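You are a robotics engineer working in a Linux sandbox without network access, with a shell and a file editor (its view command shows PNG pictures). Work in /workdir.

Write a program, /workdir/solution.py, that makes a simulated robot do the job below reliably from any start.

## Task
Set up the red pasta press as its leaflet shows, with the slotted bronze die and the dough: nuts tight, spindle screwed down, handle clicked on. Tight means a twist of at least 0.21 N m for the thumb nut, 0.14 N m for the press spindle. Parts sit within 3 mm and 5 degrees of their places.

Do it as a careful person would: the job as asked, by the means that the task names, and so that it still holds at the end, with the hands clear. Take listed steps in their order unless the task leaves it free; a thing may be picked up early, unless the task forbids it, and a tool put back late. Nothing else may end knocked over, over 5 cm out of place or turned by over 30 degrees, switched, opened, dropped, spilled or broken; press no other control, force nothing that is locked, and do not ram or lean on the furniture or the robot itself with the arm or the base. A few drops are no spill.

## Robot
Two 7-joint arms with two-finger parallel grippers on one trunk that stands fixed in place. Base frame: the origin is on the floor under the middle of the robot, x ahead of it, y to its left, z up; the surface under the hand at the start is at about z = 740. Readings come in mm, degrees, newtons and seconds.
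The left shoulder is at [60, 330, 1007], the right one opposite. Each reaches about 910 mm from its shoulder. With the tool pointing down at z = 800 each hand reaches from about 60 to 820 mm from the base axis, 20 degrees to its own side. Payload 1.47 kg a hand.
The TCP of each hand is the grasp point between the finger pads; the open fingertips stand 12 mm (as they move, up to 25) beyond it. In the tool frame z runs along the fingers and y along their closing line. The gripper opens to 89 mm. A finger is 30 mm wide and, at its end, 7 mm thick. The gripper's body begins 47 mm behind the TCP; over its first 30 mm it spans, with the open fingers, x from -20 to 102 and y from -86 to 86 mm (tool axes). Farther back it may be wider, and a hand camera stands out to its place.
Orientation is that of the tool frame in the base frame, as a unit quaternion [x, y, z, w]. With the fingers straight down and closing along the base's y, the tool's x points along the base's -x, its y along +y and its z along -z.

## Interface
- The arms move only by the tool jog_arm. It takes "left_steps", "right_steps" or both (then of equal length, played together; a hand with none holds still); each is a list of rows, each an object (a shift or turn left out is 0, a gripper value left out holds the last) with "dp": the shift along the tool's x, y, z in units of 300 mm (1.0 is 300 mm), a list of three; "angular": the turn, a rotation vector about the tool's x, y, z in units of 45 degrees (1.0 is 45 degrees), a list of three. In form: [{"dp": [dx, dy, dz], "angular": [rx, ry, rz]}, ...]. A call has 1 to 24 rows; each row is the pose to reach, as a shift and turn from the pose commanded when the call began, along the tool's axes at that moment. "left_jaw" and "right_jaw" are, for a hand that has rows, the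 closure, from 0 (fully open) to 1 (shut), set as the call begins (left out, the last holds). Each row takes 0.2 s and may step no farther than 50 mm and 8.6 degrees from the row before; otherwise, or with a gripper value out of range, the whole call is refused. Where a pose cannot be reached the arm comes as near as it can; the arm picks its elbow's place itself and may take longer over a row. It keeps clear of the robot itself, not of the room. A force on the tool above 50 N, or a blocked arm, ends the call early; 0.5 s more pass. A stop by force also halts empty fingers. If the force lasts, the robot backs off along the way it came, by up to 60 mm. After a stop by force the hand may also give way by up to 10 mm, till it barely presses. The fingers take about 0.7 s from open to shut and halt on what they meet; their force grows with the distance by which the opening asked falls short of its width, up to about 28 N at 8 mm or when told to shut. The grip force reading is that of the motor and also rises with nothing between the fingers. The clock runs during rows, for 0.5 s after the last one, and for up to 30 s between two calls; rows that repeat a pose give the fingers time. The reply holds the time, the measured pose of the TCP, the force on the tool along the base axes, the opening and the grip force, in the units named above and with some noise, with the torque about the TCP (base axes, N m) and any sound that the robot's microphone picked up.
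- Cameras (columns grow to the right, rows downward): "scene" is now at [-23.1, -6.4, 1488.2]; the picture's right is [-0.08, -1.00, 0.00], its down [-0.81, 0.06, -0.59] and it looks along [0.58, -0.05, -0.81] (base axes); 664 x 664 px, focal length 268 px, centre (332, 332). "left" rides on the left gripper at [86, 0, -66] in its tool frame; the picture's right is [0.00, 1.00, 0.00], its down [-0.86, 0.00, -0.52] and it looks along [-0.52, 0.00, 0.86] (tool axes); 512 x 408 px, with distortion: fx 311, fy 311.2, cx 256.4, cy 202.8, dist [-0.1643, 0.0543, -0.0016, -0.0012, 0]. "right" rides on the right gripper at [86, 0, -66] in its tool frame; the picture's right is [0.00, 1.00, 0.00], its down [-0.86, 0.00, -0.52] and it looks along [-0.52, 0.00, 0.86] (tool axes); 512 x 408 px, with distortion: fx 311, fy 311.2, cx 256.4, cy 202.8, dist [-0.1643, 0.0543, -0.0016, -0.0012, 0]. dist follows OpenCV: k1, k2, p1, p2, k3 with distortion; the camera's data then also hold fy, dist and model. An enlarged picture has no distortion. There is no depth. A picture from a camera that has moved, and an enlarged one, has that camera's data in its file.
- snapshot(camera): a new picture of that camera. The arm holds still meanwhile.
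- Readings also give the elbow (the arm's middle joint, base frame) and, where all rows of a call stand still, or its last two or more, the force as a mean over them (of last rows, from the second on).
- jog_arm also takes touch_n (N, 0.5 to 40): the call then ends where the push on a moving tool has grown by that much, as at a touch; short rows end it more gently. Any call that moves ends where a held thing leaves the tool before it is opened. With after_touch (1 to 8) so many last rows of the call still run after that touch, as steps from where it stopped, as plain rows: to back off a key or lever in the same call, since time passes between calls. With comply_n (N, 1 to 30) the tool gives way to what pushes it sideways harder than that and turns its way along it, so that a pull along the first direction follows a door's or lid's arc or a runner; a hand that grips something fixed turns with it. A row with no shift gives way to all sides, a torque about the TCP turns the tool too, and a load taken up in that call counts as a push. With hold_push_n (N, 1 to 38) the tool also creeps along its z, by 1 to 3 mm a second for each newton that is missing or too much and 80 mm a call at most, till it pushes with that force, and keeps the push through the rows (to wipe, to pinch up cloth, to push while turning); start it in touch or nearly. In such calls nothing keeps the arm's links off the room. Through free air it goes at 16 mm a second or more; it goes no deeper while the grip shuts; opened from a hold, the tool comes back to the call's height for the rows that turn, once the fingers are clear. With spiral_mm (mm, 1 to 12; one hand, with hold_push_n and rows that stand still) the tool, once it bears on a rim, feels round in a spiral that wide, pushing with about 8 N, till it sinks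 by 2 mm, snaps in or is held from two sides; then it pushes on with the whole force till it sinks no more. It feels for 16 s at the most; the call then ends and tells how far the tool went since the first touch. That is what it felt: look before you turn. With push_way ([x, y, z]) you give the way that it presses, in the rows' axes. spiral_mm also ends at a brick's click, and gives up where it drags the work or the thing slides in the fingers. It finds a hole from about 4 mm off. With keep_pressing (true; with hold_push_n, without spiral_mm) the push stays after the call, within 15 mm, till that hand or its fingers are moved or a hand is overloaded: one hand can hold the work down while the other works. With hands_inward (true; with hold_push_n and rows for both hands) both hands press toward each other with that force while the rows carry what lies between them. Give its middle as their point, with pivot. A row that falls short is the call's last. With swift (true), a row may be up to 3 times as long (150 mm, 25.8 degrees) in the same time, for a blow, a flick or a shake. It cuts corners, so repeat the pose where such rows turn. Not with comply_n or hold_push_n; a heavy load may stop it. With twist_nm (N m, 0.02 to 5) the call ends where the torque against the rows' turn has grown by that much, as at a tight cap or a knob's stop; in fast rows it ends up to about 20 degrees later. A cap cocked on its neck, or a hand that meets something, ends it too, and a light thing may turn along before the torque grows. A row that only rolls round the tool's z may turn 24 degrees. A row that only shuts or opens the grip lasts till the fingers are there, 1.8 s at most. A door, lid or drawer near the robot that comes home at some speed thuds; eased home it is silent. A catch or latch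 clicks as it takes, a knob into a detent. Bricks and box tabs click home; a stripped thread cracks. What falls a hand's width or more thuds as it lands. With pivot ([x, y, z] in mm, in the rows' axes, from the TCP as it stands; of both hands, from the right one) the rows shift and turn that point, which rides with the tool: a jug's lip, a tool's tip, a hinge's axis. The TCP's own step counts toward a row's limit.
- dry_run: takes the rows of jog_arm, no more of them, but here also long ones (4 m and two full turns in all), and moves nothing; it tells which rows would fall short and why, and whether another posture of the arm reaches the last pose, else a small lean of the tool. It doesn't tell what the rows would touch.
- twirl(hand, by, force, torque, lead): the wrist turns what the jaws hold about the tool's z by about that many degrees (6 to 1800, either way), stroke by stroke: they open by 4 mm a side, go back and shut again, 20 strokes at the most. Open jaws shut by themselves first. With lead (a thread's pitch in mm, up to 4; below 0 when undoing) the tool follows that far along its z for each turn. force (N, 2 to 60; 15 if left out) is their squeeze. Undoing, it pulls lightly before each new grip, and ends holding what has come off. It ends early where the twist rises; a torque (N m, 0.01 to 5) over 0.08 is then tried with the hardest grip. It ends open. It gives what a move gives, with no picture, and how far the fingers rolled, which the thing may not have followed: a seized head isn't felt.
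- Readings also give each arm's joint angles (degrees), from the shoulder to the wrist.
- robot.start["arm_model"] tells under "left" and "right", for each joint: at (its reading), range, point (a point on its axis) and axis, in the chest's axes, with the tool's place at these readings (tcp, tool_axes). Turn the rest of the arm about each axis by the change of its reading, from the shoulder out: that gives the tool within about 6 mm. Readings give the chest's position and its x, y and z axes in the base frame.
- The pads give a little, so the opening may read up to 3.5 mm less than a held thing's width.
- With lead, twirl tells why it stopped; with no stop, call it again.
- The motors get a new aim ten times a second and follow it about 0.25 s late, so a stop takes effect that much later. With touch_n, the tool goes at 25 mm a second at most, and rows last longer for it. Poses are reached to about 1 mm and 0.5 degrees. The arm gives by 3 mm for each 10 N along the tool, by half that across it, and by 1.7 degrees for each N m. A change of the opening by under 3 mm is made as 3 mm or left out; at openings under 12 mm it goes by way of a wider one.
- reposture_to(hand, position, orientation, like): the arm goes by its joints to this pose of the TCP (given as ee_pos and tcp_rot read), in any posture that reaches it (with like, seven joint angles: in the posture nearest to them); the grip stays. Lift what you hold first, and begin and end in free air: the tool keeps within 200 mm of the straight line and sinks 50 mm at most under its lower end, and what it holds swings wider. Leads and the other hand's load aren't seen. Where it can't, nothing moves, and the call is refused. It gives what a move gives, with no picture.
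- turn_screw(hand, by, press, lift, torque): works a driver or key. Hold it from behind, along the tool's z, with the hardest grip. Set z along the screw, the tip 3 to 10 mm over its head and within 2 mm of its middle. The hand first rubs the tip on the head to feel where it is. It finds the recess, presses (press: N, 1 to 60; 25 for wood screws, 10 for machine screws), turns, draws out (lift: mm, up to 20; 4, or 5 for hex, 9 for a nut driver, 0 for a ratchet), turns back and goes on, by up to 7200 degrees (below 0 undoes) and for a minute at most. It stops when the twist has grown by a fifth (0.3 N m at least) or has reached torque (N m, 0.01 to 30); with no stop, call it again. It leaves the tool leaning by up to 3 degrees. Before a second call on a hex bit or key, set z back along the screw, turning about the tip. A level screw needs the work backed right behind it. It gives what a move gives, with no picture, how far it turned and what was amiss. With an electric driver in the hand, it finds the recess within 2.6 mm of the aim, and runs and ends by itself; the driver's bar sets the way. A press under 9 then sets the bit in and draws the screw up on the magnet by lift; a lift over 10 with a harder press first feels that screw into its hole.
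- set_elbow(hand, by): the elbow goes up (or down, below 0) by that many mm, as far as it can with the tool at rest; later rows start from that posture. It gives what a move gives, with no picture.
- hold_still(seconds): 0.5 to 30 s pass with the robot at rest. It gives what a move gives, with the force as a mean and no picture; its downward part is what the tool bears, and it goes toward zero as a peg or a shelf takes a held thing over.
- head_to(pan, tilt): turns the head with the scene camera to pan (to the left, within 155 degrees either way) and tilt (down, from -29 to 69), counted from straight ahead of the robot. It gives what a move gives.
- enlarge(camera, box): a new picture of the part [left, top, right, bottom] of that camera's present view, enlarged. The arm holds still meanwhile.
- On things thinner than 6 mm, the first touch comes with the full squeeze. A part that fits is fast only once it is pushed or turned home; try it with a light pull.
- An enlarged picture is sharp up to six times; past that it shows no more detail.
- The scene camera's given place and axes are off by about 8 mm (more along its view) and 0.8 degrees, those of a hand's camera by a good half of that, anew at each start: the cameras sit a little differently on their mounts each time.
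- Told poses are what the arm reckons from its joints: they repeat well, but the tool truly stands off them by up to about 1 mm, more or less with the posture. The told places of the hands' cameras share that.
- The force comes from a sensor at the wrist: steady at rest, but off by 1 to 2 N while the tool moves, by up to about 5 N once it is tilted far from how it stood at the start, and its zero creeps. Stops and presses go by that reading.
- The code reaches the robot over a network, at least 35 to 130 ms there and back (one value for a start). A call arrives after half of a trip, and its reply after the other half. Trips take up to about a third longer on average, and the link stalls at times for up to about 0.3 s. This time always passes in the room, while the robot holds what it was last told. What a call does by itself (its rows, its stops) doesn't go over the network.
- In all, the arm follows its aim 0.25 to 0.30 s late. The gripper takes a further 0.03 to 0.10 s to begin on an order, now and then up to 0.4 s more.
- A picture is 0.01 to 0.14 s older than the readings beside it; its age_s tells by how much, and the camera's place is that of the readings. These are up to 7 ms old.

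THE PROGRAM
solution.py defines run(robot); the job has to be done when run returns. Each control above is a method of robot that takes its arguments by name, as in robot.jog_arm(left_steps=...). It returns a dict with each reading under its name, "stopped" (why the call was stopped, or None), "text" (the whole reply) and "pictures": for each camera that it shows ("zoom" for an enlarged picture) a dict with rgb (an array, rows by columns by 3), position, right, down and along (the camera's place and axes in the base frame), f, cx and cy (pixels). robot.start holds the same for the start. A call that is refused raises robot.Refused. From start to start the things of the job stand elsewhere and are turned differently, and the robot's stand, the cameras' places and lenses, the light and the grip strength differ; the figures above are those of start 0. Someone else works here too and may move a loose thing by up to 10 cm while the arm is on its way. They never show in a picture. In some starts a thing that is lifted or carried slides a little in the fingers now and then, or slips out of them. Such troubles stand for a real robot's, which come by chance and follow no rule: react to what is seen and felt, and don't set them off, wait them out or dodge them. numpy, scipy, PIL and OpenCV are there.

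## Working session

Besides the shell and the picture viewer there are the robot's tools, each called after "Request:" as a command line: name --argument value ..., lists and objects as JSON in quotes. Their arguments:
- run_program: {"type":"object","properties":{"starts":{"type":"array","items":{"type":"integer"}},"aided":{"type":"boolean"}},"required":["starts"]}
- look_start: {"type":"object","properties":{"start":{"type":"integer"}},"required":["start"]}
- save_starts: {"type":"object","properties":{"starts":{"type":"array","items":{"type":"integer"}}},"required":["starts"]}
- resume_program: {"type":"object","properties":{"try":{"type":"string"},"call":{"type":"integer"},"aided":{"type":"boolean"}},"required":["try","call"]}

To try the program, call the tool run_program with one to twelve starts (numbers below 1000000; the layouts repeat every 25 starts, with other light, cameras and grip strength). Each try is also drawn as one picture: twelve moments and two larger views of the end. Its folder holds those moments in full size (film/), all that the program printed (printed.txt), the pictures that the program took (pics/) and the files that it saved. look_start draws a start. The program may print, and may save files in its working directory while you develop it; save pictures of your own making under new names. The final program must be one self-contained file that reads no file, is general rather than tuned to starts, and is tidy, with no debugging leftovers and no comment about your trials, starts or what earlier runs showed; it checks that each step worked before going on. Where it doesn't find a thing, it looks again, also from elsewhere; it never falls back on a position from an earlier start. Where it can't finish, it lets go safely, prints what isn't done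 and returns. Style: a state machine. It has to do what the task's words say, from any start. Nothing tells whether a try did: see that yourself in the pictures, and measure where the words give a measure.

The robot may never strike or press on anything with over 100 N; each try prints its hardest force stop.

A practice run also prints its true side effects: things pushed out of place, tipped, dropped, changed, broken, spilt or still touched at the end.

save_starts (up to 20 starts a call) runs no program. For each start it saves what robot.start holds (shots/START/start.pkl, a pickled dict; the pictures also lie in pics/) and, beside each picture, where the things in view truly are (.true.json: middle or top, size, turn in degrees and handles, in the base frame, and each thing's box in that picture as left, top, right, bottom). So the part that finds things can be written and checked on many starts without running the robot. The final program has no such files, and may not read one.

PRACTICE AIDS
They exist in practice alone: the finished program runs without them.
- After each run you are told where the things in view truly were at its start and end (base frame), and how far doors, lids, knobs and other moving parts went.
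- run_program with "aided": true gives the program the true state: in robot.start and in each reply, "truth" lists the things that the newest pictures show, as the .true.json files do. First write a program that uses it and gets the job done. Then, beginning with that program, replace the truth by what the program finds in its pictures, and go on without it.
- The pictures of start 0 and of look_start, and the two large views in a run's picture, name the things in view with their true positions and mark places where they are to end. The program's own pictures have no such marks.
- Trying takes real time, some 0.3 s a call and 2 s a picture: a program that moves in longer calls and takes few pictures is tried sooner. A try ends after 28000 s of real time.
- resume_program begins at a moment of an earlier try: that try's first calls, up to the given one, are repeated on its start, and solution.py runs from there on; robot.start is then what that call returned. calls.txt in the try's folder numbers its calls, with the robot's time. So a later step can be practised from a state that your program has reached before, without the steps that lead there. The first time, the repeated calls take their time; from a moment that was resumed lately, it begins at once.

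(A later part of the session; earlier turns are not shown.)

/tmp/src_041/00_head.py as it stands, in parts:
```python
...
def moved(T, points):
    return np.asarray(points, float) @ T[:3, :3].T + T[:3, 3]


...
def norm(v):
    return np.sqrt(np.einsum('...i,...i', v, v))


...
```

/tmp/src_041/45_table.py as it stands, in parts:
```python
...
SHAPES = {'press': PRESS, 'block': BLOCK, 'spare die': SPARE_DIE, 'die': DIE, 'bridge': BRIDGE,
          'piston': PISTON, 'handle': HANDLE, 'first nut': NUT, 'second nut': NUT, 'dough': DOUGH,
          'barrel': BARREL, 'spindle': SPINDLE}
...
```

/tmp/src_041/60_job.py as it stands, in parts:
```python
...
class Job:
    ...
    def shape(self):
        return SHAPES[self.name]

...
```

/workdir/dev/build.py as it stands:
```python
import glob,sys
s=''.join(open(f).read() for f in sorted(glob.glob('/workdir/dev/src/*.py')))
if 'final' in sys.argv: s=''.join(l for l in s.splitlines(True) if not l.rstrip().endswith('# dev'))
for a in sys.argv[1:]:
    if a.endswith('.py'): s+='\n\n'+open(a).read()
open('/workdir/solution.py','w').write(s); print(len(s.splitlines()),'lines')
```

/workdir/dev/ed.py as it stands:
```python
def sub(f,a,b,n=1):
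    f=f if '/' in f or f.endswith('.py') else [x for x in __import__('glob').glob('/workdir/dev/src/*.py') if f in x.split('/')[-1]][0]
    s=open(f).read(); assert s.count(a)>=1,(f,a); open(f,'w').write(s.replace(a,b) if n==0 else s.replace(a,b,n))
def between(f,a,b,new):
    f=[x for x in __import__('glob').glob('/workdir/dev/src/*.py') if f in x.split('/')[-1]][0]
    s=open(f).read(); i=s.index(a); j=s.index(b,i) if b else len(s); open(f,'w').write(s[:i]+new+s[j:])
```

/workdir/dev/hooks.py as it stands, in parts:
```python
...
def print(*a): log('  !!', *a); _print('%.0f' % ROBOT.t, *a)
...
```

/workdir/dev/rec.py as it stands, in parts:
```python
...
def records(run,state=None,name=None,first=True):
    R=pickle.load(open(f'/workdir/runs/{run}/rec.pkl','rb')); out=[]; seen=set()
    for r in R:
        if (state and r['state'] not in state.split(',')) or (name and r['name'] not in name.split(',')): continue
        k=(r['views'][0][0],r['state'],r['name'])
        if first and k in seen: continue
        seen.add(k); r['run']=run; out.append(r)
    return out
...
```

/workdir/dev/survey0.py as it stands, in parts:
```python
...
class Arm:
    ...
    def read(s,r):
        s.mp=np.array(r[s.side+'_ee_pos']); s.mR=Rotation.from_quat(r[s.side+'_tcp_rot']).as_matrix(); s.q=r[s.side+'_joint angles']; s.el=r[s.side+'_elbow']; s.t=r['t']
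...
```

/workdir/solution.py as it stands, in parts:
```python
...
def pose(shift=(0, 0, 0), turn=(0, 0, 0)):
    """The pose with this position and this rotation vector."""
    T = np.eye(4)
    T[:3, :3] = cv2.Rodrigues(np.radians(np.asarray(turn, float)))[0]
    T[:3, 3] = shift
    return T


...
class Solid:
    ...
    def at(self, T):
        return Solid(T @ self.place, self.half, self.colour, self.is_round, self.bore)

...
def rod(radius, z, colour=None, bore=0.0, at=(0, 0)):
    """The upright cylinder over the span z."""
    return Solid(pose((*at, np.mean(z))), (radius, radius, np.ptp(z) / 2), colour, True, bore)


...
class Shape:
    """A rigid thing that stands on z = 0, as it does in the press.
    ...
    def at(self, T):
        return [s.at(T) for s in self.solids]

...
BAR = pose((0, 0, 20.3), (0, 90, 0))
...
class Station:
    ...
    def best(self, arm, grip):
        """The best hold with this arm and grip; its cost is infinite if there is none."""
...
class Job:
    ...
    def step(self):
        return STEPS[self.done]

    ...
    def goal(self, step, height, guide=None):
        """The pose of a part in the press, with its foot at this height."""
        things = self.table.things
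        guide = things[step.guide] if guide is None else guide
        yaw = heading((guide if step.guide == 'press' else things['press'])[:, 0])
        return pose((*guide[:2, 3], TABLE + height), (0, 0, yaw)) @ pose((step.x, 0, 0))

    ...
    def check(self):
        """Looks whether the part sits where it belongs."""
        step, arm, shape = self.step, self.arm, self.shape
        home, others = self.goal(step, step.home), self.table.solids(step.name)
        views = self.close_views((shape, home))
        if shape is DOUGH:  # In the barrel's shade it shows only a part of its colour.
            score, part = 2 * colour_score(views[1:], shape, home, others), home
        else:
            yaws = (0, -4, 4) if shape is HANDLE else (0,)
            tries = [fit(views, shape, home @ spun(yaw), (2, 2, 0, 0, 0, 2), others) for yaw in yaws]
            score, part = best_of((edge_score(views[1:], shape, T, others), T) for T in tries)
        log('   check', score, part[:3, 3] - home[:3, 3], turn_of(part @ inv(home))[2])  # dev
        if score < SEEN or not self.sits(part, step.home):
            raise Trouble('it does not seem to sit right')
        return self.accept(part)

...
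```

```bash
cd /workdir/dev; export OMP_NUM_THREADS=1; cat > t88.py <<'E'
from rec import *
import os
runs=sorted(d for d in os.listdir('/workdir/runs') if d[:3] in('038','039','040','041'))
for name in ('die','barrel','dough','bridge','first nut','spindle','handle'):
  for state in ('fetch','measure_grip','check'):
    out=[]
    for run in runs:
        for r in records(run,state,name)[:1]:
            tool=r['views'][0][3]; sh=SHAPES[name]; d=(moved(r['out'],sh.middle)-moved(r['T'],sh.middle))@tool[:3,:3]
            if norm(d)<3: out.append(d)
    if out: print(name,state,len(out),np.mean(out,0).round(2),np.std(out,0).round(2))
E
python3 t88.py; sed -n 108,112p src/10_shapes.py; sed -n 120,123p src/30_search.py; sed -n 265,268p src/60_job.py
```

```text
die fetch 23 [-0.53 -0.03  0.01] [0.58 0.41 0.04]
die measure_grip 24 [-0.02 -0.03 -0.  ] [0.62 0.47 0.  ]
die check 24 [-0.33 -0.02  0.  ] [0.41 0.57 0.01]
barrel fetch 22 [-0.28 -0.35  0.  ] [0.47 0.56 0.03]
barrel measure_grip 24 [ 0.06  0.   -0.  ] [0.33 0.44 0.  ]
barrel check 24 [0.28 0.14 0.  ] [0.41 0.53 0.02]
dough fetch 24 [-0.2   0.21 -0.01] [0.6  0.49 0.03]
dough measure_grip 1 [0.09 0.46 2.96] [0. 0. 0.]
bridge fetch 23 [-0.59 -0.11 -0.02] [0.49 0.39 0.05]
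bridge measure_grip 23 [-0.19 -0.09  0.  ] [0.44 0.53 0.  ]
bridge check 23 [ 0.15 -0.13 -0.01] [0.44 0.57 0.04]
first nut fetch 23 [-0.44 -0.1  -0.  ] [0.35 0.52 0.01]
first nut measure_grip 23 [-0.29 -0.13  0.  ] [0.34 0.4  0.  ]
first nut check 23 [-0.42 -0.05 -0.  ] [0.42 0.44 0.01]
spindle fetch 21 [-0.83 -0.14  0.53] [1.12 0.82 0.61]
spindle measure_grip 21 [-0.07 -0.03  0.  ] [0.37 0.59 0.  ]
spindle check 22 [-0.83 -0.11 -0.  ] [0.58 0.38 0.01]
handle fetch 23 [-0.68 -0.42 -0.12] [0.54 0.37 0.15]
handle measure_grip 18 [ 0.01 -0.05 -0.  ] [0.54 0.38 0.  ]
handle check 16 [-0.85 -0.27 -0.05] [0.57 0.51 0.06]
                [(5.5, 0.5), (14, 50.5), (14, 64.2), (4.8, 76)], rests=(81,), propped=(94,), step=2.0)
BAR = pose((0, 0, 20.3), (0, 90, 0))
HANDLE = Shape([rod(12.8, (0, 29.4), 'steel'), rod(8.8, (-49, 49), 'brown').at(BAR), rod(7, (-52, 52), 'brown').at(BAR)],
               folds=2, rests=(0, 90, 180), teeters=(22, 105), step=2.5)

        peaks = np.argwhere((best == maximum_filter(best, 9)) & allowed)
        peaks = sorted(map(tuple, peaks), key=lambda cell: -best[cell])[:count]
        return [(best[cell], pose((*(self.low + self.CELL * np.array(cell)), 0)) @ poses[which[cell]]) for cell in peaks]

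        step, shape = self.step, self.shape
        flips = [about(shape.middle, (tilt, 0, 0)) for tilt in {0} | {180} & set(shape.rests)]
        starts = [self.goal(step, height) @ flip for height in np.arange(step.home, step.entry + 4, 4) for flip in flips]
        starts += [self.goal(step, max(step.home, step.entry - 12)) @ pose(turn=lean) for lean in circle(22, 11)[0]]
```

```bash
cd /workdir/dev; export OMP_NUM_THREADS=1; python3 - <<'E'
from ed import *
sub('shapes',"""HANDLE = Shape([rod(12.8, (0, 29.4), 'steel'), rod(8.8, (-49, 49), 'brown').at(BAR), rod(7, (-52, 52), 'brown').at(BAR)],
               folds=2, rests=(0, 90, 180), teeters=(22, 105), step=2.5)""",
"""HANDLE = Shape([rod(12.8, (0, 29.4), 'steel'), rod(8.8, (-49, 49), 'brown').at(BAR),
                rod(7, (-52, 52), 'brown').at(BAR)], folds=2, rests=(0, 90, 180), teeters=(22, 105), step=2.5)""")
sub('search',"""        return [(best[cell], pose((*(self.low + self.CELL * np.array(cell)), 0)) @ poses[which[cell]]) for cell in peaks]""",
"""        return [(best[cell], pose((*(self.low + self.CELL * np.array(cell)), 0)) @ poses[which[cell]])
                for cell in peaks]""")
sub('job',"""        starts = [self.goal(step, height) @ flip for height in np.arange(step.home, step.entry + 4, 4) for flip in flips]
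""","""        heights = np.arange(step.home, step.entry + 4, 4)
        starts = [self.goal(step, height) @ flip for height in heights for flip in flips]
""")
E
python3 build.py final; cd /workdir; python3 -m py_compile solution.py; grep -n "log(\|# dev\|open(\|pickle\|truth" solution.py; awk 'length>120{print FNR": "length}' solution.py; grep -n " $" solution.py | head; python3 - <<'E'
import ast,re,collections
src=open('/workdir/solution.py').read(); t=ast.parse(src)
defs=collections.Counter(); uses=collections.Counter()
for n in ast.walk(t):
    if isinstance(n,(ast.FunctionDef,ast.ClassDef)): defs[n.name]+=1
    elif isinstance(n,ast.Name): (defs if isinstance(n.ctx,ast.Store) else uses)[n.id]+=1
    elif isinstance(n,ast.Attribute): (defs if isinstance(n.ctx,ast.Store) else uses)[n.attr]+=1
    elif isinstance(n,ast.alias): defs[(n.asname or n.name)]+=1
print('unused',[k for k in defs if not uses[k]])
import builtins
# unused locals / undefined names
for f in ast.walk(t):
    if isinstance(f,ast.FunctionDef):
        st={n.id for n in ast.walk(f) if isinstance(n,ast.Name) and isinstance(n.ctx,ast.Store)}|{a.arg for a in f.args.args}
        ld={n.id for n in ast.walk(f) if isinstance(n,ast.Name) and isinstance(n.ctx,ast.Load)}
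        u=st-ld-{'_','self'}
        if u: print(f.name,u)
allst={n.id for n in ast.walk(t) if isinstance(n,ast.Name) and isinstance(n.ctx,ast.Store)}|{a.arg for n in ast.walk(t) if isinstance(n,ast.arguments) for a in n.args+([n.vararg] if n.vararg else [])+([n.kwarg] if n.kwarg else [])}|set(defs)|set(dir(builtins))
print('undefined',{n.id for n in ast.walk(t) if isinstance(n,ast.Name)}-allst)
print(re.findall(r'\n{4,}',src))
E
sed -n 1,30p solution.py; grep -n "#" solution.py | cut -c1-150
```

```text
1904 lines
445:            self.blurred[blur] = np.log(cv2.GaussianBlur(self.rgb.astype(np.float32), (0, 0), blur) + 10)
unused ['_']
at {'T'}
lines {'eye'}
check {'arm'}
undefined {'trouble'}
[]
"""Sets up the pasta press: die, barrel, dough, piston, bridge, two nuts, spindle, handle.

The hand cameras survey the table, and shape models of the parts are fitted to the
pictures. Grips and paths are planned against these models. A state machine takes one
part after the other through find, fetch, seat, fasten and check.
Lengths are in mm, angles in degrees, poses are 4 x 4 matrices in the base frame.
"""
import collections
import copy
import functools
import itertools

import cv2
import numpy as np
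from scipy.ndimage import binary_opening, distance_transform_edt, maximum_filter
from scipy.optimize import least_squares
from scipy.spatial.transform import Rotation

TABLE = 740.0
UP = np.array([0.0, 0.0, 1.0])


class Trouble(Exception):
    """A step did not work as planned."""


# ---------------------------------------------------------------- geometry

def pose(shift=(0, 0, 0), turn=(0, 0, 0)):
    """The pose with this position and this rotation vector."""
27:# ---------------------------------------------------------------- geometry
208:# ---------------------------------------------------------------- the things and the hand
402:# ---------------------------------------------------------------- pictures
663:# ---------------------------------------------------------------- finding things
665:# Mean and spread of log red/green, log blue/green and log red, relative to the wooden top.
804:# ---------------------------------------------------------------- the arms
973:# ---------------------------------------------------------------- the table
978:# The heights at which a thing can rest, and how many places are tried on each.
997:        self.bumps = []  # Where a hand has met something unseen.
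1055:            return score * np.interp(abs(T[1, 3]), (450, 700), (1, 0.6)), T  # Parts seldom roll far.
1127:# ---------------------------------------------------------------- planning
1311:# ---------------------------------------------------------------- the job
1313:# A part is centred on its guide, x aside. Heights of its foot over the table: where it meets
1314:# the press (entry), below which it is safely in (inside), where the hand leaves it (set), and
1315:# where it sits in the end (home). A thread has a lead, and the twist at which it is tight.
1317:# Grips of another width than a part's first only serve to get it out of a tight place or the right way up.
1346:# Camera places, yaws and leans of the left hand's survey and wider search; the right hand mirrors them.
1351:# Where to aim next when a part lands on a rim: along and across the camera's line of sight.
1354:# How far a part may be off in the fingers: along the tool's axes, and about its x and y.
1516:        if shape is DOUGH and not self.arm.grips_something:  # It yields, so the fingers may not feel it.
1521:        if shape is DOUGH:  # Squeezed, it no longer has its exact shape.
1558:        for _ in range(10):  # A thread that has caught resists a light pull.
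1602:    # The states.
1668:        # Where it can go from a station: the end, the grips for it, the cost of what is then left, the next state.
1861:        if shape is DOUGH:  # In the barrel's shade it shows only a part of its colour.
```

```bash
cd /workdir/dev; python3 - <<'E'
from ed import *
sub('job',"""        step, arm, shape = self.step, self.arm, self.shape
        home, others""","""        step, shape = self.step, self.shape
        home, others""")
E
python3 build.py final; cd /workdir; python3 -m py_compile solution.py && python3 -c "import solution; print('ok', len(solution.STEPS))"; md5sum solution.py; cp solution.py dev/final_v1.py
```

```text
1904 lines
ok 9
e34950b54f585bf8ad7ccc1ff18d99c0  solution.py
```

Request:
run_program --starts '[13,14,15,16,17,18]'

```text
start 13: the program ran to its end; ended at 1929 s after 846 calls; force stops 0; side effects: none; picture: runs/043_start13/film.png
truly, at the start (base frame, mm): slotted bronze die middle [577.0, 150.0, 749.0], turned -91.0 degrees; press barrel middle [715.0, 208.0, 777.0], turned 152.0 degrees; pasta dough middle [580.0, 219.0, 765.0], turned 148.0 degrees; press piston middle [386.0, 33.0, 754.0], turned -51.0 degrees; press bridge middle [430.0, 116.0, 747.0], turned -8.0 degrees; thumb nut middle [573.0, -122.0, 773.0], turned 86.0 degrees; thumb nut middle [568.0, -181.0, 773.0], turned 86.0 degrees; press spindle middle [456.0, -87.0, 752.0], turned -157.0 degrees; press handle middle [710.0, -162.0, 781.0], turned -94.0 degrees; four-hole die middle [495.0, 230.0, 749.0], turned -90.0 degrees; smoked duck chunk middle [499.0, 324.0, 762.0], turned 87.0 degrees; smoked duck chunk middle [573.0, 324.0, 762.0], turned 77.0 degrees; smoked duck chunk middle [536.0,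 376.0, 762.0], turned -103.0 degrees; smoked duck chunk middle [610.0, 376.0, 762.0], turned 104.0 degrees; narrow walnut board middle [610.0, 350.0, 745.0], turned -90.0 degrees; halved shallot middle [647.0, 324.0, 760.0], turned 90.0 degrees
truly, at the end (base frame, mm): press barrel middle [640.0, 39.0, 859.0], turned 112.0 degrees; press piston middle [640.0, 39.0, 896.0], turned -41.0 degrees; press bridge middle [640.0, 39.0, 922.0], turned -90.0 degrees; thumb nut middle [640.0, -15.0, 936.0], turned -16.0 degrees; thumb nut middle [640.0, 95.0, 936.0], turned 54.0 degrees; press spindle middle [640.0, 39.0, 948.0], turned -142.0 degrees; press handle middle [640.0, 39.0, 990.0], turned 90.0 degrees; smoked duck chunk middle [536.0, 376.0, 762.0], turned -103.0 degrees; small enamel pan middle [610.0, 550.0, 762.0], turned -90.0 degrees; smoked duck chunk middle [499.0, 324.0, 762.0], turned 87.0 degrees
bridge: stopped in row 20 (left hand): the held thing left the tool; the commanded pose is now the measured one
handle: stopped in row 6 (right hand): the held thing left the tool; the commanded pose is now the measured one
The press is set up.

start 14: the program ran to its end; ended at 1203 s after 541 calls; force stops 0; side effects: none; picture: runs/043_start14/film.png
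truly, at the start (base frame, mm): slotted bronze die middle [491.0, 181.0, 749.0], turned -148.0 degrees; press barrel middle [695.0, 269.0, 777.0], turned 124.0 degrees; pasta dough middle [415.0, 205.0, 765.0], turned -162.0 degrees; press piston middle [436.0, -126.0, 754.0], turned 30.0 degrees; press bridge middle [494.0, -6.0, 747.0], turned -91.0 degrees; thumb nut middle [585.0, -40.0, 773.0], turned 90.0 degrees; thumb nut middle [585.0, -100.0, 773.0], turned 90.0 degrees; press spindle middle [523.0, -131.0, 752.0], turned -44.0 degrees; press handle middle [725.0, -70.0, 781.0], turned -90.0 degrees; four-hole die middle [495.0, 280.0, 749.0], turned -90.0 degrees; smoked duck chunk middle [499.0, 374.0, 762.0], turned 87.0 degrees; smoked duck chunk middle [573.0, 374.0, 762.0], turned 77.0 degrees; smoked duck chunk middle [536.0, 426.0, 762.0], turned -103.0 degrees; halved shallot middle [647.0, 374.0, 760.0], turned 90.0 degrees; smoked duck chunk middle [610.0, 426.0, 762.0], turned 104.0 degrees; narrow walnut board middle [610.0, 400.0, 745.0], turned -90.0 degrees
truly, at the end (base frame, mm): press barrel middle [640.0, 91.0, 859.0], turned 83.0 degrees; press piston middle [640.0, 90.0, 896.0], turned 59.0 degrees; press bridge middle [640.0, 90.0, 922.0], turned -90.0 degrees; thumb nut middle [640.0, 35.0, 936.0], turned 31.0 degrees; thumb nut middle [640.0, 145.0, 936.0], turned 50.0 degrees; press spindle middle [640.0, 90.0, 948.0], turned 154.0 degrees; press handle middle [640.0, 90.0, 990.0], turned 90.0 degrees; smoked duck chunk middle [536.0, 426.0, 762.0], turned -103.0 degrees; smoked duck chunk middle [499.0, 374.0, 762.0], turned 87.0 degrees; small enamel pan middle [610.0, 600.0, 762.0], turned -90.0 degrees; smoked duck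 chunk middle [610.0, 426.0, 762.0], turned 104.0 degrees; smoked duck chunk middle [573.0, 374.0, 762.0], turned 77.0 degrees
The press is set up.

start 15: the program ran to its end; ended at 124 s after 51 calls; force stops 0; side effects: pp spindle is still touched; picture: runs/043_start15/film.png
truly, at the start (base frame, mm): slotted bronze die middle [605.0, 200.0, 749.0], turned 133.0 degrees; press barrel middle [700.0, 238.0, 777.0], turned -53.0 degrees; pasta dough middle [707.0, 153.0, 765.0], turned 138.0 degrees; press piston middle [521.0, 46.0, 754.0], turned 41.0 degrees; press bridge middle [363.0, -97.0, 747.0], turned 169.0 degrees; thumb nut middle [571.0, -88.0, 773.0], turned 97.0 degrees; thumb nut middle [578.0, -148.0, 773.0], turned 97.0 degrees; press spindle middle [700.0, 18.0, 757.0], turned 34.0 degrees; press handle middle [713.0, -100.0, 781.0], turned -83.0 degrees; four-hole die middle [495.0, 230.0, 749.0], turned -90.0 degrees; smoked duck chunk middle [499.0, 324.0, 762.0], turned 87.0 degrees; press parts block middle [644.0, -109.0, 758.0], turned -83.0 degrees; smoked duck chunk middle [573.0, 324.0, 762.0], turned 77.0 degrees; smoked duck chunk middle [536.0, 376.0, 762.0], turned -103.0 degrees; napkin middle [681.0, -353.0, 757.0], its own corners [[725.0, -328.0, 741.0], [775.0, -390.0, 741.0], [659.0, -418.0, 741.0], [615.0, -265.0, 741.0]], 27% lying open
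truly, at the end (base frame, mm): slotted bronze die middle [605.0, 200.0, 749.0], turned 133.0 degrees; press barrel middle [700.0, 238.0, 777.0], turned -53.0 degrees; pasta dough middle [707.0, 153.0, 765.0], turned 138.0 degrees; press piston middle [521.0, 46.0, 754.0], turned 41.0 degrees; press bridge middle [363.0, -97.0, 747.0], turned 169.0 degrees; thumb nut middle [571.0, -88.0, 773.0], turned 97.0 degrees; thumb nut middle [578.0, -148.0, 773.0], turned 97.0 degrees; press spindle middle [700.0, 19.0, 777.0], turned 34.0 degrees; press handle middle [713.0, -100.0, 781.0], turned -83.0 degrees; pasta press leaflet middle [869.0, 60.0, 873.0], turned -90.0 degrees; press parts block middle [644.0, -109.0, 758.0], turned -83.0 degrees; halved shallot middle [721.0, 324.0, 760.0], turned -170.0 degrees; four-hole die middle [495.0, 230.0, 749.0], turned -90.0 degrees; narrow walnut board middle [610.0, 350.0, 745.0], turned -90.0 degrees; smoked duck chunk middle [499.0, 324.0, 762.0], turned 87.0 degrees; napkin middle [681.0, -353.0, 757.0], its own corners [[725.0, -328.0, 741.0], [775.0, -390.0, 741.0], [659.0, -418.0, 741.0], [615.0, -265.0, 741.0]], 27% lying open
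spindle: there is no clear way
spindle: there is no clear way
spindle: there is no clear way
spindle: there is no clear way
spindle: there is no clear way
spindle: there is no clear way
spindle: there is no clear way
spindle: there is no clear way
The hands stay where they are: there is no clear way
Not done: die, barrel, dough, piston, bridge, first nut, second nut, spindle, handle

start 16: the program ran to its end; ended at 3548 s after 1846 calls; force stops 0; side effects: none; picture: runs/043_start16/film.png
truly, at the start (base frame, mm): slotted bronze die middle [590.0, 202.0, 749.0], turned 114.0 degrees; press barrel middle [677.0, 205.0, 777.0], turned -62.0 degrees; pasta dough middle [434.0, -157.0, 765.0], turned 164.0 degrees; press piston middle [474.0, -66.0, 754.0], turned 156.0 degrees; press bridge middle [519.0, 84.0, 747.0], turned -117.0 degrees; thumb nut middle [572.0, -79.0, 773.0], turned 85.0 degrees; thumb nut middle [567.0, -138.0, 773.0], turned 85.0 degrees; press spindle middle [352.0, 42.0, 752.0], turned -163.0 degrees; press handle middle [709.0, -122.0, 781.0], turned -95.0 degrees; four-hole die middle [495.0, 230.0, 749.0], turned -90.0 degrees; smoked duck chunk middle [499.0, 324.0, 762.0], turned 87.0 degrees; smoked duck chunk middle [573.0, 324.0, 762.0], turned 77.0 degrees; smoked duck chunk middle [536.0, 376.0, 762.0], turned -103.0 degrees; press parts block middle [639.0, -115.0, 758.0], turned -95.0 degrees
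truly, at the end (base frame, mm): press barrel middle [641.0, 40.0, 859.0], turned -102.0 degrees; press piston middle [642.0, 40.0, 896.0], turned 165.0 degrees; press bridge middle [641.0, 40.0, 922.0], turned 90.0 degrees; thumb nut middle [640.0, 95.0, 936.0], turned 38.0 degrees; thumb nut middle [640.0, -15.0, 936.0], turned 23.0 degrees; press spindle middle [636.0, 14.0, 949.0], turned 167.0 degrees; press handle middle [709.0, -122.0, 781.0], turned -95.0 degrees; smoked duck chunk middle [536.0, 376.0, 762.0], turned -103.0 degrees; small enamel pan middle [610.0, 550.0, 762.0], turned -90.0 degrees; smoked duck chunk middle [499.0, 324.0, 762.0], turned 87.0 degrees
dough: it is not where it was
bridge: stopped in row 14 (left hand): the held thing left the tool; the commanded pose is now the measured one
spindle: it does not go in
spindle: it does not go in
spindle: it does not go in
spindle: it does not go in
spindle: stopped in row 8 (left hand): the held thing left the tool; the commanded pose is now the measured one
spindle: stopped in row 5 (left hand): the held thing left the tool; the commanded pose is now the measured one
spindle: it is not to be seen
spindle: it is not to be seen
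Not done: spindle, handle

start 17: the program ran to its end; ended at 1623 s after 724 calls; force stops 0; side effects: none; picture: runs/043_start17/film.png
truly, at the start (base frame, mm): slotted bronze die middle [527.0, 43.0, 749.0], turned 102.0 degrees; press barrel middle [720.0, 49.0, 777.0], turned -21.0 degrees; pasta dough middle [571.0, 147.0, 765.0], turned -171.0 degrees; press piston middle [383.0, 100.0, 754.0], turned -73.0 degrees; press bridge middle [665.0, 212.0, 747.0], turned -49.0 degrees; thumb nut middle [583.0, -98.0, 773.0], turned 84.0 degrees; thumb nut middle [577.0, -158.0, 773.0], turned 84.0 degrees; press spindle middle [397.0, -48.0, 752.0], turned 162.0 degrees; press handle middle [719.0, -142.0, 781.0], turned -96.0 degrees; four-hole die middle [495.0, 230.0, 749.0], turned -90.0 degrees; smoked duck chunk middle [499.0, 324.0, 762.0], turned 87.0 degrees
truly, at the end (base frame, mm): press barrel middle [640.0, 40.0, 859.0], turned -82.0 degrees; press piston middle [640.0, 40.0, 896.0], turned -63.0 degrees; press bridge middle [640.0, 39.0, 922.0], turned -90.0 degrees; thumb nut middle [640.0, -15.0, 936.0], turned 26.0 degrees; thumb nut middle [640.0, 95.0, 936.0], turned 33.0 degrees; press spindle middle [640.0, 39.0, 948.0], turned 24.0 degrees; press handle middle [640.0, 39.0, 990.0], turned -92.0 degrees; smoked duck chunk middle [536.0, 376.0, 762.0], turned -103.0 degrees; small enamel pan middle [610.0, 550.0, 762.0], turned -90.0 degrees; smoked duck chunk middle [499.0, 324.0, 762.0], turned 87.0 degrees
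dough: the fingers did not shut on it
bridge: stopped in row 15 (left hand): the held thing left the tool; the commanded pose is now the measured one
spindle: stopped in row 14 (left hand): the held thing left the tool; the commanded pose is now the measured one
The press is set up.

start 18: the program ran to its end; ended at 1389 s after 609 calls; force stops 0; side effects: none; picture: runs/043_start18/film.png
truly, at the start (base frame, mm): slotted bronze die middle [510.0, 70.0, 749.0], turned 53.0 degrees; press barrel middle [697.0, 236.0, 777.0], turned -118.0 degrees; pasta dough middle [542.0, 147.0, 765.0], turned -120.0 degrees; press piston middle [379.0, 104.0, 754.0], turned -140.0 degrees; press bridge middle [396.0, -66.0, 747.0], turned 90.0 degrees; thumb nut middle [577.0, -89.0, 773.0], turned 75.0 degrees; thumb nut middle [562.0, -147.0, 773.0], turned 75.0 degrees; press spindle middle [719.0, 138.0, 752.0], turned 24.0 degrees; press handle middle [705.0, -155.0, 781.0], turned -105.0 degrees; four-hole die middle [495.0, 230.0, 749.0], turned -90.0 degrees
truly, at the end (base frame, mm): press barrel middle [641.0, 40.0, 859.0], turned -169.0 degrees; press piston middle [641.0, 40.0, 896.0], turned -130.0 degrees; press bridge middle [641.0, 40.0, 922.0], turned 90.0 degrees; thumb nut middle [640.0, 95.0, 936.0], turned 19.0 degrees; thumb nut middle [640.0, -15.0, 936.0], turned 13.0 degrees; press spindle middle [641.0, 40.0, 948.0], turned -57.0 degrees; press handle middle [641.0, 40.0, 990.0], turned -91.0 degrees; smoked duck chunk middle [536.0, 376.0, 762.0], turned -103.0 degrees; small enamel pan middle [610.0, 550.0, 762.0], turned -90.0 degrees; smoked duck chunk middle [499.0, 324.0, 762.0], turned 87.0 degrees
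spindle: it is not where it was
The press is set up.
```

```bash
cd /workdir/runs; ls 043_start15 043_start15/pics | head -60; tail -25 043_start15/calls.txt | cut -c1-220
```

```text
043_start15:
calls.txt
film
film.png
pics
printed.txt
solution.py

043_start15/pics:
000_left.json
000_left.png
000_right.json
000_right.png
000_scene.json
000_scene.png
006_left.json
006_left.png
009_left.json
009_left.png
011_left.json
011_left.png
014_left.json
014_left.png
016_left.json
016_left.png
018_left.json
018_left.png
021_left.json
021_left.png
028_right.json
028_right.png
030_right.json
030_right.png
033_right.json
033_right.png
035_right.json
035_right.png
037_right.json
037_right.png
040_right.json
040_right.png
042_right.json
042_right.png
048_left.json
048_left.png
049_zoom.json
049_zoom.png
27 53.4 s jog_arm
28 53.5 s snapshot
29 55.7 s jog_arm
30 55.8 s snapshot
31 58.2 s jog_arm
32 58.2 s snapshot
33 62.7 s jog_arm
34 62.7 s snapshot
35 96.9 s jog_arm
36 102.1 s jog_arm
37 103.9 s jog_arm
38 104.0 s snapshot
39 104.0 s enlarge
40 105.5 s jog_arm
41 108.5 s jog_arm
42 110.1 s jog_arm
43 111.9 s jog_arm
44 113.3 s jog_arm
45 114.8 s jog_arm
46 116.2 s jog_arm
47 117.7 s jog_arm
48 119.2 s jog_arm
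49 120.7 s jog_arm
50 122.2 s jog_arm
51 123.6 s jog_arm
```

View /workdir/runs/043_start15/film.png

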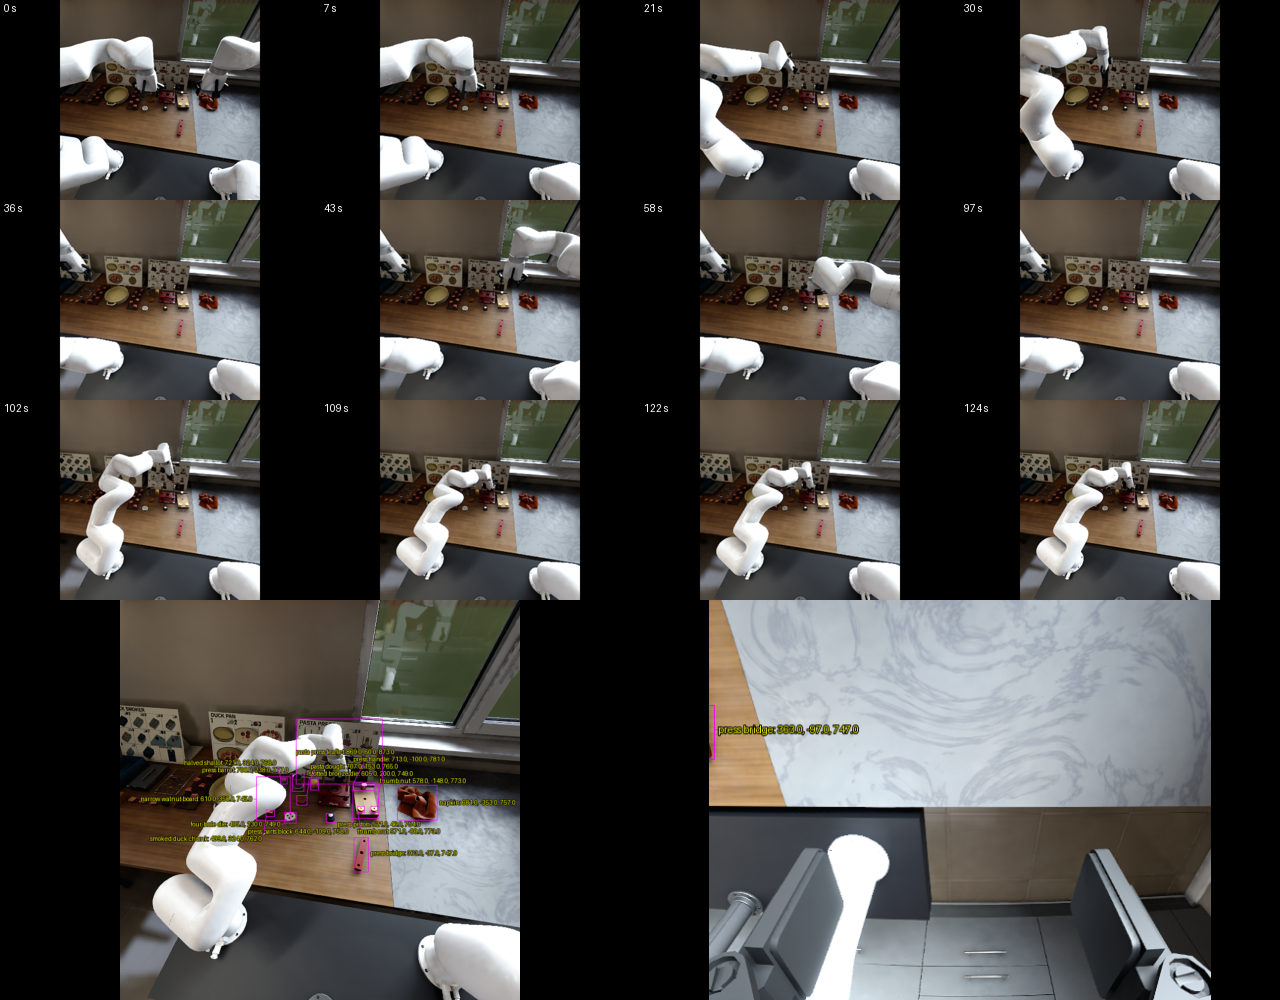

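View /workdir/runs/043_start16/film.png

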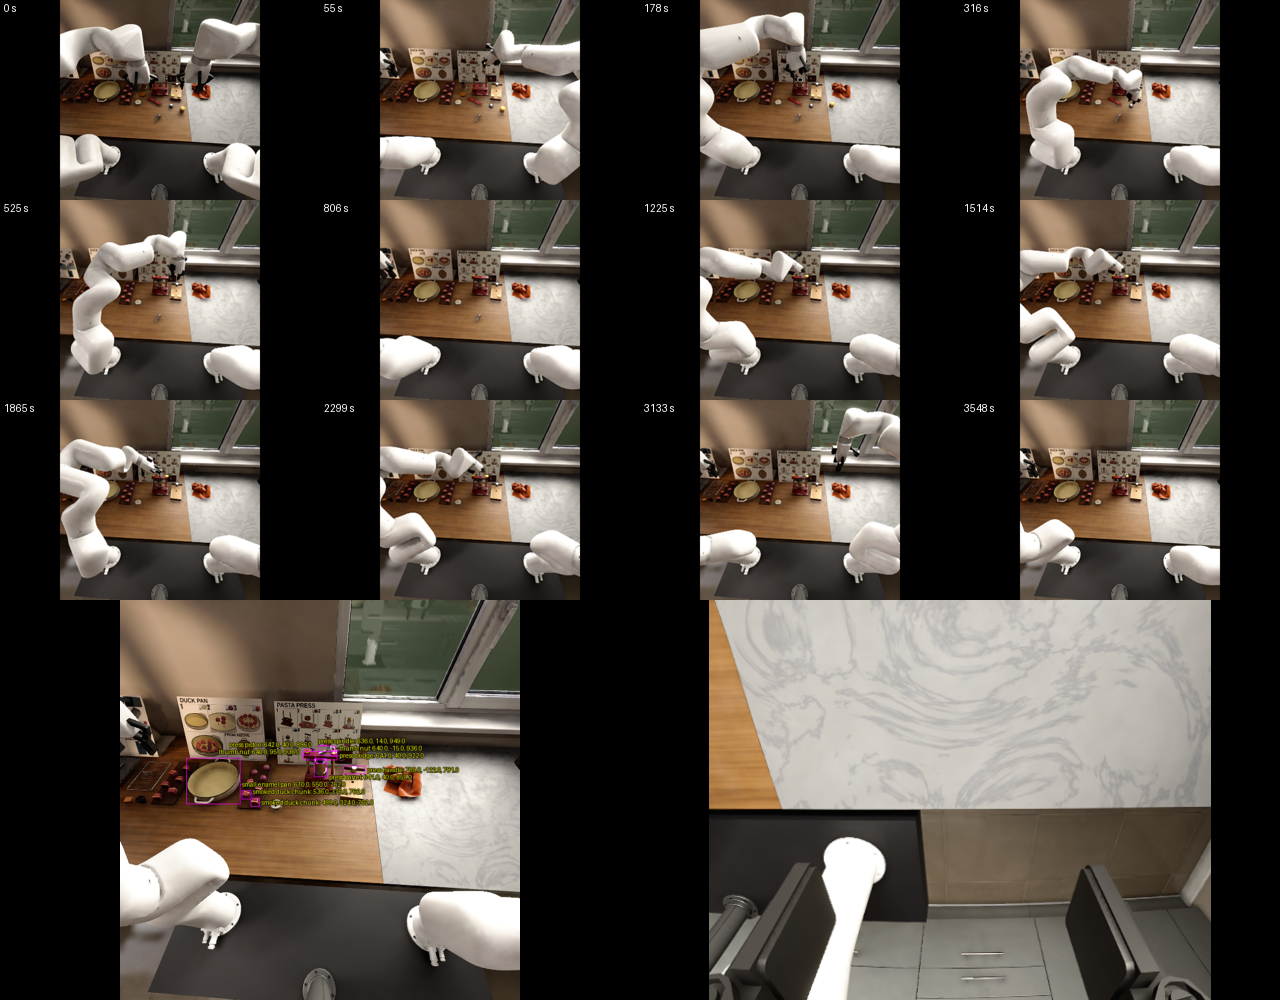

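```bash
cd /workdir/dev; export OMP_NUM_THREADS=1; python3 build.py hooks.py; cat t68.py t66.py; sed -n 1,15p dv.py; cat data.py | head -40; cd /workdir/runs/043_start16; ls pics | grep zoom.png | tr '\n' ' '; cat printed.txt
```

```text
1971 lines
from t66 import *
import io,contextlib
def state(run,k):
    C,vs=first_survey(run); T=Table()
    with contextlib.redirect_stdout(io.StringIO()):
        T.learn(list(C.values()),vs); T.take_stock(vs,['press']); T.refine(list(C.values()),vs)
    from t12 import Fake
    J=Job(Fake); J.table=T; J.done=k
    for st in STEPS[:k]: T.things[st.name]=J.goal(st,st.home,T.things['press'])
    return J,C
if __name__=='__main__':
  ims=[]
  for run,t,p in CASES:
    J,C=state(run,8); _,vs=survey_after(run,t)
    for v in vs: v.camera=C['left' if vs.index(v)<7 else 'right']
    t0=time.time(); J.table.take_stock(vs,['press']+[s.name for s in STEPS[:8]]); print(run,time.time()-t0)
    H=J.table.things['handle']; p=np.array(p,float)
    ims+=[overlay(v,[(HANDLE,H)],3,1.1,J.table.solids('handle'),crop=(p,130)) for v in sorted([v for v in vs if v.shows(p[None])[0]],key=lambda v:norm(v.eye-p))[:4]]
    pickle.dump((J.table.things,[(x.place,x.half) for x in J.table.fixed],J.table.clutter),open(f'/workdir/dev/stock{run[9:]}.pkl','wb'))
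    t0=time.time()
    try: J.choose()
    except Trouble as e: print(e)
    print(time.time()-t0,len(grips_for('handle')))
  sheet(ims,4)
from t44 import *
def survey_after(run,t):
    """the 14 views of the first survey after robot time t"""
    C,_=all_views(run)
    fs=sorted(glob.glob(f'/workdir/runs/{run}/pics/*.png'),key=lambda f:int(f.split('/')[-1].split('_')[0]))[3:]
    ts=[float(l.split()[1]) for l in open(f'/workdir/runs/{run}/calls.txt') if l.split()[-1] in('snapshot','enlarge')]
    assert len(ts)==len(fs),(len(ts),len(fs))
    fs=[f for f,x in zip(fs,ts) if x>t][:14]
    return C,[mk(data.load(f),C['left' if 'left' in f else 'right']) for f in fs]
CASES=(('038_start109',1564,(721,-21,759)),('038_start110',1405,(627,-68,764)),('038_start111',1396,(731,53,755)))
if __name__=='__main__':
    ims=[]
    for run,t,p in CASES:
        C,vs=survey_after(run,t); ims+=crops(vs,p,6,130,3)
    sheet(ims,6)
import glob,sys,time,pickle
sys.path.insert(0,'/workdir/dev')
for f in sorted(glob.glob('/workdir/dev/src/*.py')): exec(compile(open(f).read(),f,'exec'))
import data
from PIL import Image
np.set_printoptions(precision=2, suppress=True, linewidth=200)
MOUNT=np.eye(4); MOUNT[:3,:3]=np.array([[0,1,0],[-.8561,0,-.5168],[-.5168,0,.8561]]).T; MOUNT[:3,3]=(86,0,-66)
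def mk(pic,cam,w=88.9,base=None):
    if base is not None: return View(pic,cam,base.tool,w)
    ax=np.array([pic['right'],pic['down'],pic['along']]).T
    return View(pic,cam,pose(pic['position'],Rotation.from_matrix(ax).as_rotvec(degrees=True))@inv(MOUNT),w)
def cam(e):
    c=Camera(); c.shift,c.turn=np.array(e[:3],float),np.array(e[3:],float); return c
def oldcam(e):
    E=MOUNT@pose(e[:3],e[3:])@inv(MOUNT); return cam(np.r_[E[:3,3],turn_of(E)])
import json,glob,re,numpy as np
from PIL import Image
def load(path):
    d=json.load(open(path[:-4]+'.json')); d['rgb']=np.array(Image.open(path).convert('RGB')); return d
def rundir(s): return '/workdir/runs/016_start1' if s==1 else f'/workdir/runs/017_start{s}'
def survey(s):
    out={'left':[],'right':[]}
    for f in sorted(glob.glob(rundir(s)+'/pics/*.png')):
        n,c=f.split('/')[-1][:-4].split('_')
        if c in out and int(n)>0: out[c].append(load(f))
    return out
def truth(s):
    T={}
    for f in glob.glob(f'/workdir/shots/{s}/pics/*.true.json'):
        for t in json.load(open(f))['things']:
            if 'centre' in t: T[(t['name'],tuple(t['centre']))]=t
    T=list(T.values())
    if s==1: T.append(dict(name='press spindle',centre=[702,72,756],yaw=9))
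    if s==6: T.append(dict(name='four-hole die',centre=[495,230,749],yaw=9))
    return T
050_zoom.png 060_zoom.png 071_zoom.png 074_zoom.png 084_zoom.png 098_zoom.png 1012_zoom.png 101_zoom.png 1027_zoom.png 1041_zoom.png 1057_zoom.png 1072_zoom.png 1088_zoom.png 1103_zoom.png 1119_zoom.png 1138_zoom.png 1151_zoom.png 1159_zoom.png 1171_zoom.png 1180_zoom.png 1191_zoom.png 1205_zoom.png 1220_zoom.png 1235_zoom.png 1250_zoom.png 1266_zoom.png 1281_zoom.png 1296_zoom.png 1310_zoom.png 1325_zoom.png 1341_zoom.png 1353_zoom.png 1361_zoom.png 1376_zoom.png 1391_zoom.png 1407_zoom.png 1422_zoom.png 1436_zoom.png 144_zoom.png 1452_zoom.png 1466_zoom.png 1480_zoom.png 1483_zoom.png 1499_zoom.png 1502_zoom.png 1517_zoom.png 1532_zoom.png 1548_zoom.png 154_zoom.png 1563_zoom.png 1579_zoom.png 1593_zoom.png 1608_zoom.png 1622_zoom.png 1637_zoom.png 1652_zoom.png 1655_zoom.png 167_zoom.png 1705_zoom.png 174_zoom.png 182_zoom.png 195_zoom.png 201_zoom.png 251_zoom.png 259_zoom.png 272_zoom.png 280_zoom.png 288_zoom.png 401_zoom.png 409_zoom.png 417_zoom.png 539_zoom.png 546_zoom.png 554_zoom.png 569_zoom.png 585_zoom.png 597_zoom.png 612_zoom.png 626_zoom.png 642_zoom.png 658_zoom.png 673_zoom.png 688_zoom.png 704_zoom.png 721_zoom.png 732_zoom.png 741_zoom.png 756_zoom.png 771_zoom.png 786_zoom.png 802_zoom.png 817_zoom.png 833_zoom.png 853_zoom.png 867_zoom.png 882_zoom.png 898_zoom.png 959_zoom.png 968_zoom.png 984_zoom.png 997_zoom.png dough: it is not where it was
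bridge: stopped in row 14 (left hand): the held thing left the tool; the commanded pose is now the measured one
spindle: it does not go in
spindle: it does not go in
spindle: it does not go in
spindle: it does not go in
spindle: stopped in row 8 (left hand): the held thing left the tool; the commanded pose is now the measured one
spindle: stopped in row 5 (left hand): the held thing left the tool; the commanded pose is now the measured one
spindle: it is not to be seen
spindle: it is not to be seen
Not done: spindle, handle
```

```bash
cd /workdir/dev; python3 - <<'E'
from PIL import Image
import numpy as np
ims=[np.array(Image.open(f'/workdir/runs/043_start15/pics/{n}.png').convert('RGB').resize((512,408))) for n in ('048_left','049_zoom','014_left','035_right')]
ims=[np.clip(255*(i/255*1.3)**.7,0,255).astype(np.uint8) for i in ims]
Image.fromarray(np.vstack([np.hstack(ims[:2]),np.hstack(ims[2:])])).save('/tmp/m.png')
E
```

```text
(no output)
```

View /tmp/m.png

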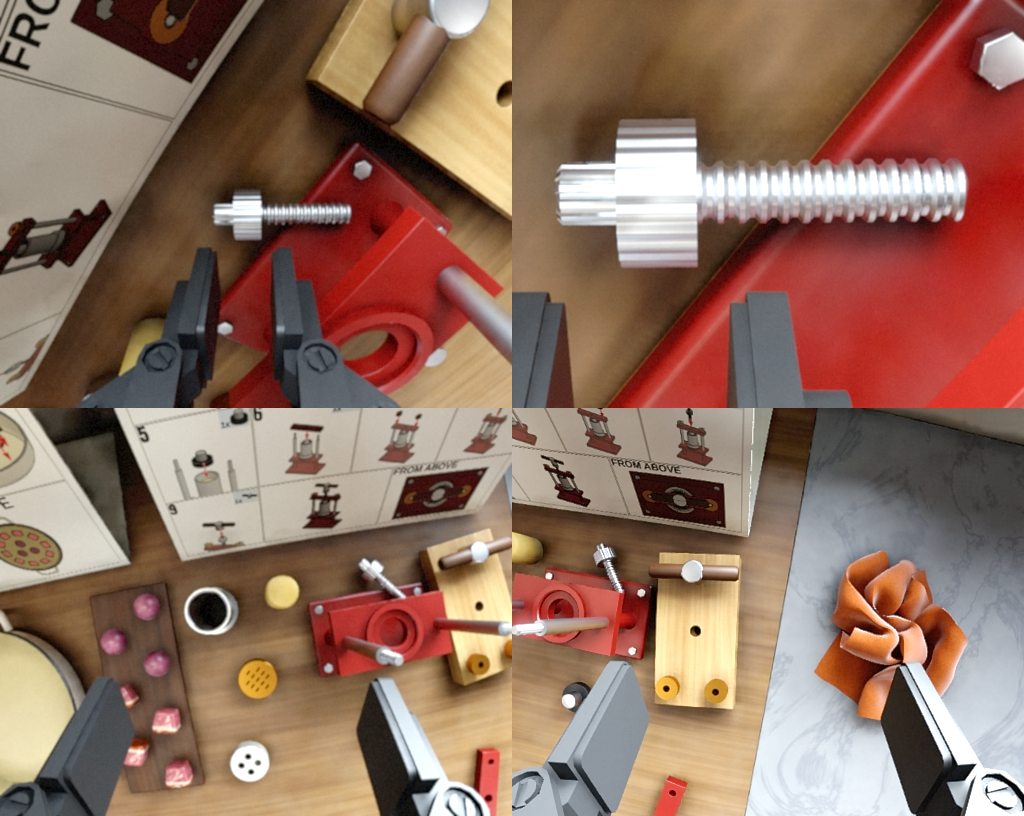

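```bash
cd /workdir/dev; python3 - <<'E'
from PIL import Image
import numpy as np,cv2
ns=['539_zoom','546_zoom','554_zoom','569_zoom','585_zoom','597_zoom','721_zoom','732_zoom','741_zoom','959_zoom','968_zoom','984_zoom']
ims=[]
for n in ns:
    i=np.array(Image.open(f'/workdir/runs/043_start16/pics/{n}.png').convert('RGB')); s=min(400/i.shape[1],330/i.shape[0]); i=cv2.resize(i,None,fx=s,fy=s,interpolation=cv2.INTER_AREA)
    W=np.zeros((330,400,3),np.uint8); W[:i.shape[0],:i.shape[1]]=i; cv2.putText(W,n,(4,16),0,.55,(0,255,255),1); ims.append(W)
Image.fromarray(np.vstack([np.hstack(ims[k:k+4]) for k in (0,4,8)])).save('/tmp/m.png')
E
cd /workdir/runs/043_start16; grep -n "enlarge" calls.txt | sed -n 18,40p; sed -n 535,580p calls.txt
```

```text
244:244 528.6 s enlarge
252:252 542.3 s enlarge
358:358 800.2 s enlarge
365:365 813.2 s enlarge
373:373 826.8 s enlarge
490:490 1100.0 s enlarge
496:496 1114.4 s enlarge
504:504 1130.1 s enlarge
519:519 1154.0 s enlarge
534:534 1177.5 s enlarge
546:546 1197.4 s enlarge
561:561 1221.2 s enlarge
574:574 1242.3 s enlarge
590:590 1267.0 s enlarge
605:605 1290.6 s enlarge
620:620 1315.5 s enlarge
635:635 1339.1 s enlarge
650:650 1362.5 s enlarge
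667:667 1394.8 s enlarge
678:678 1420.3 s enlarge
686:686 1437.2 s enlarge
701:701 1461.6 s enlarge
716:716 1486.2 s enlarge
535 1179.3 s jog_arm
536 1180.5 s jog_arm
537 1181.7 s jog_arm
538 1183.3 s jog_arm
539 1184.9 s jog_arm
540 1189.3 s jog_arm
541 1190.5 s jog_arm
542 1191.7 s jog_arm
543 1193.3 s jog_arm
544 1197.3 s jog_arm
545 1197.4 s snapshot
546 1197.4 s enlarge
547 1199.2 s jog_arm
548 1200.4 s jog_arm
549 1201.6 s jog_arm
550 1203.4 s jog_arm
551 1204.6 s jog_arm
552 1205.8 s jog_arm
553 1207.0 s jog_arm
554 1208.5 s jog_arm
555 1212.9 s jog_arm
556 1214.1 s jog_arm
557 1215.3 s jog_arm
558 1216.9 s jog_arm
559 1221.1 s jog_arm
560 1221.1 s snapshot
561 1221.2 s enlarge
562 1223.0 s jog_arm
563 1224.2 s jog_arm
564 1225.4 s jog_arm
565 1227.0 s jog_arm
566 1228.2 s jog_arm
567 1229.8 s jog_arm
568 1234.2 s jog_arm
569 1235.4 s jog_arm
570 1236.6 s jog_arm
571 1238.1 s jog_arm
572 1242.1 s jog_arm
573 1242.2 s snapshot
574 1242.3 s enlarge
575 1244.0 s jog_arm
576 1245.2 s jog_arm
577 1246.4 s jog_arm
578 1248.0 s jog_arm
579 1249.2 s jog_arm
580 1250.3 s jog_arm
```

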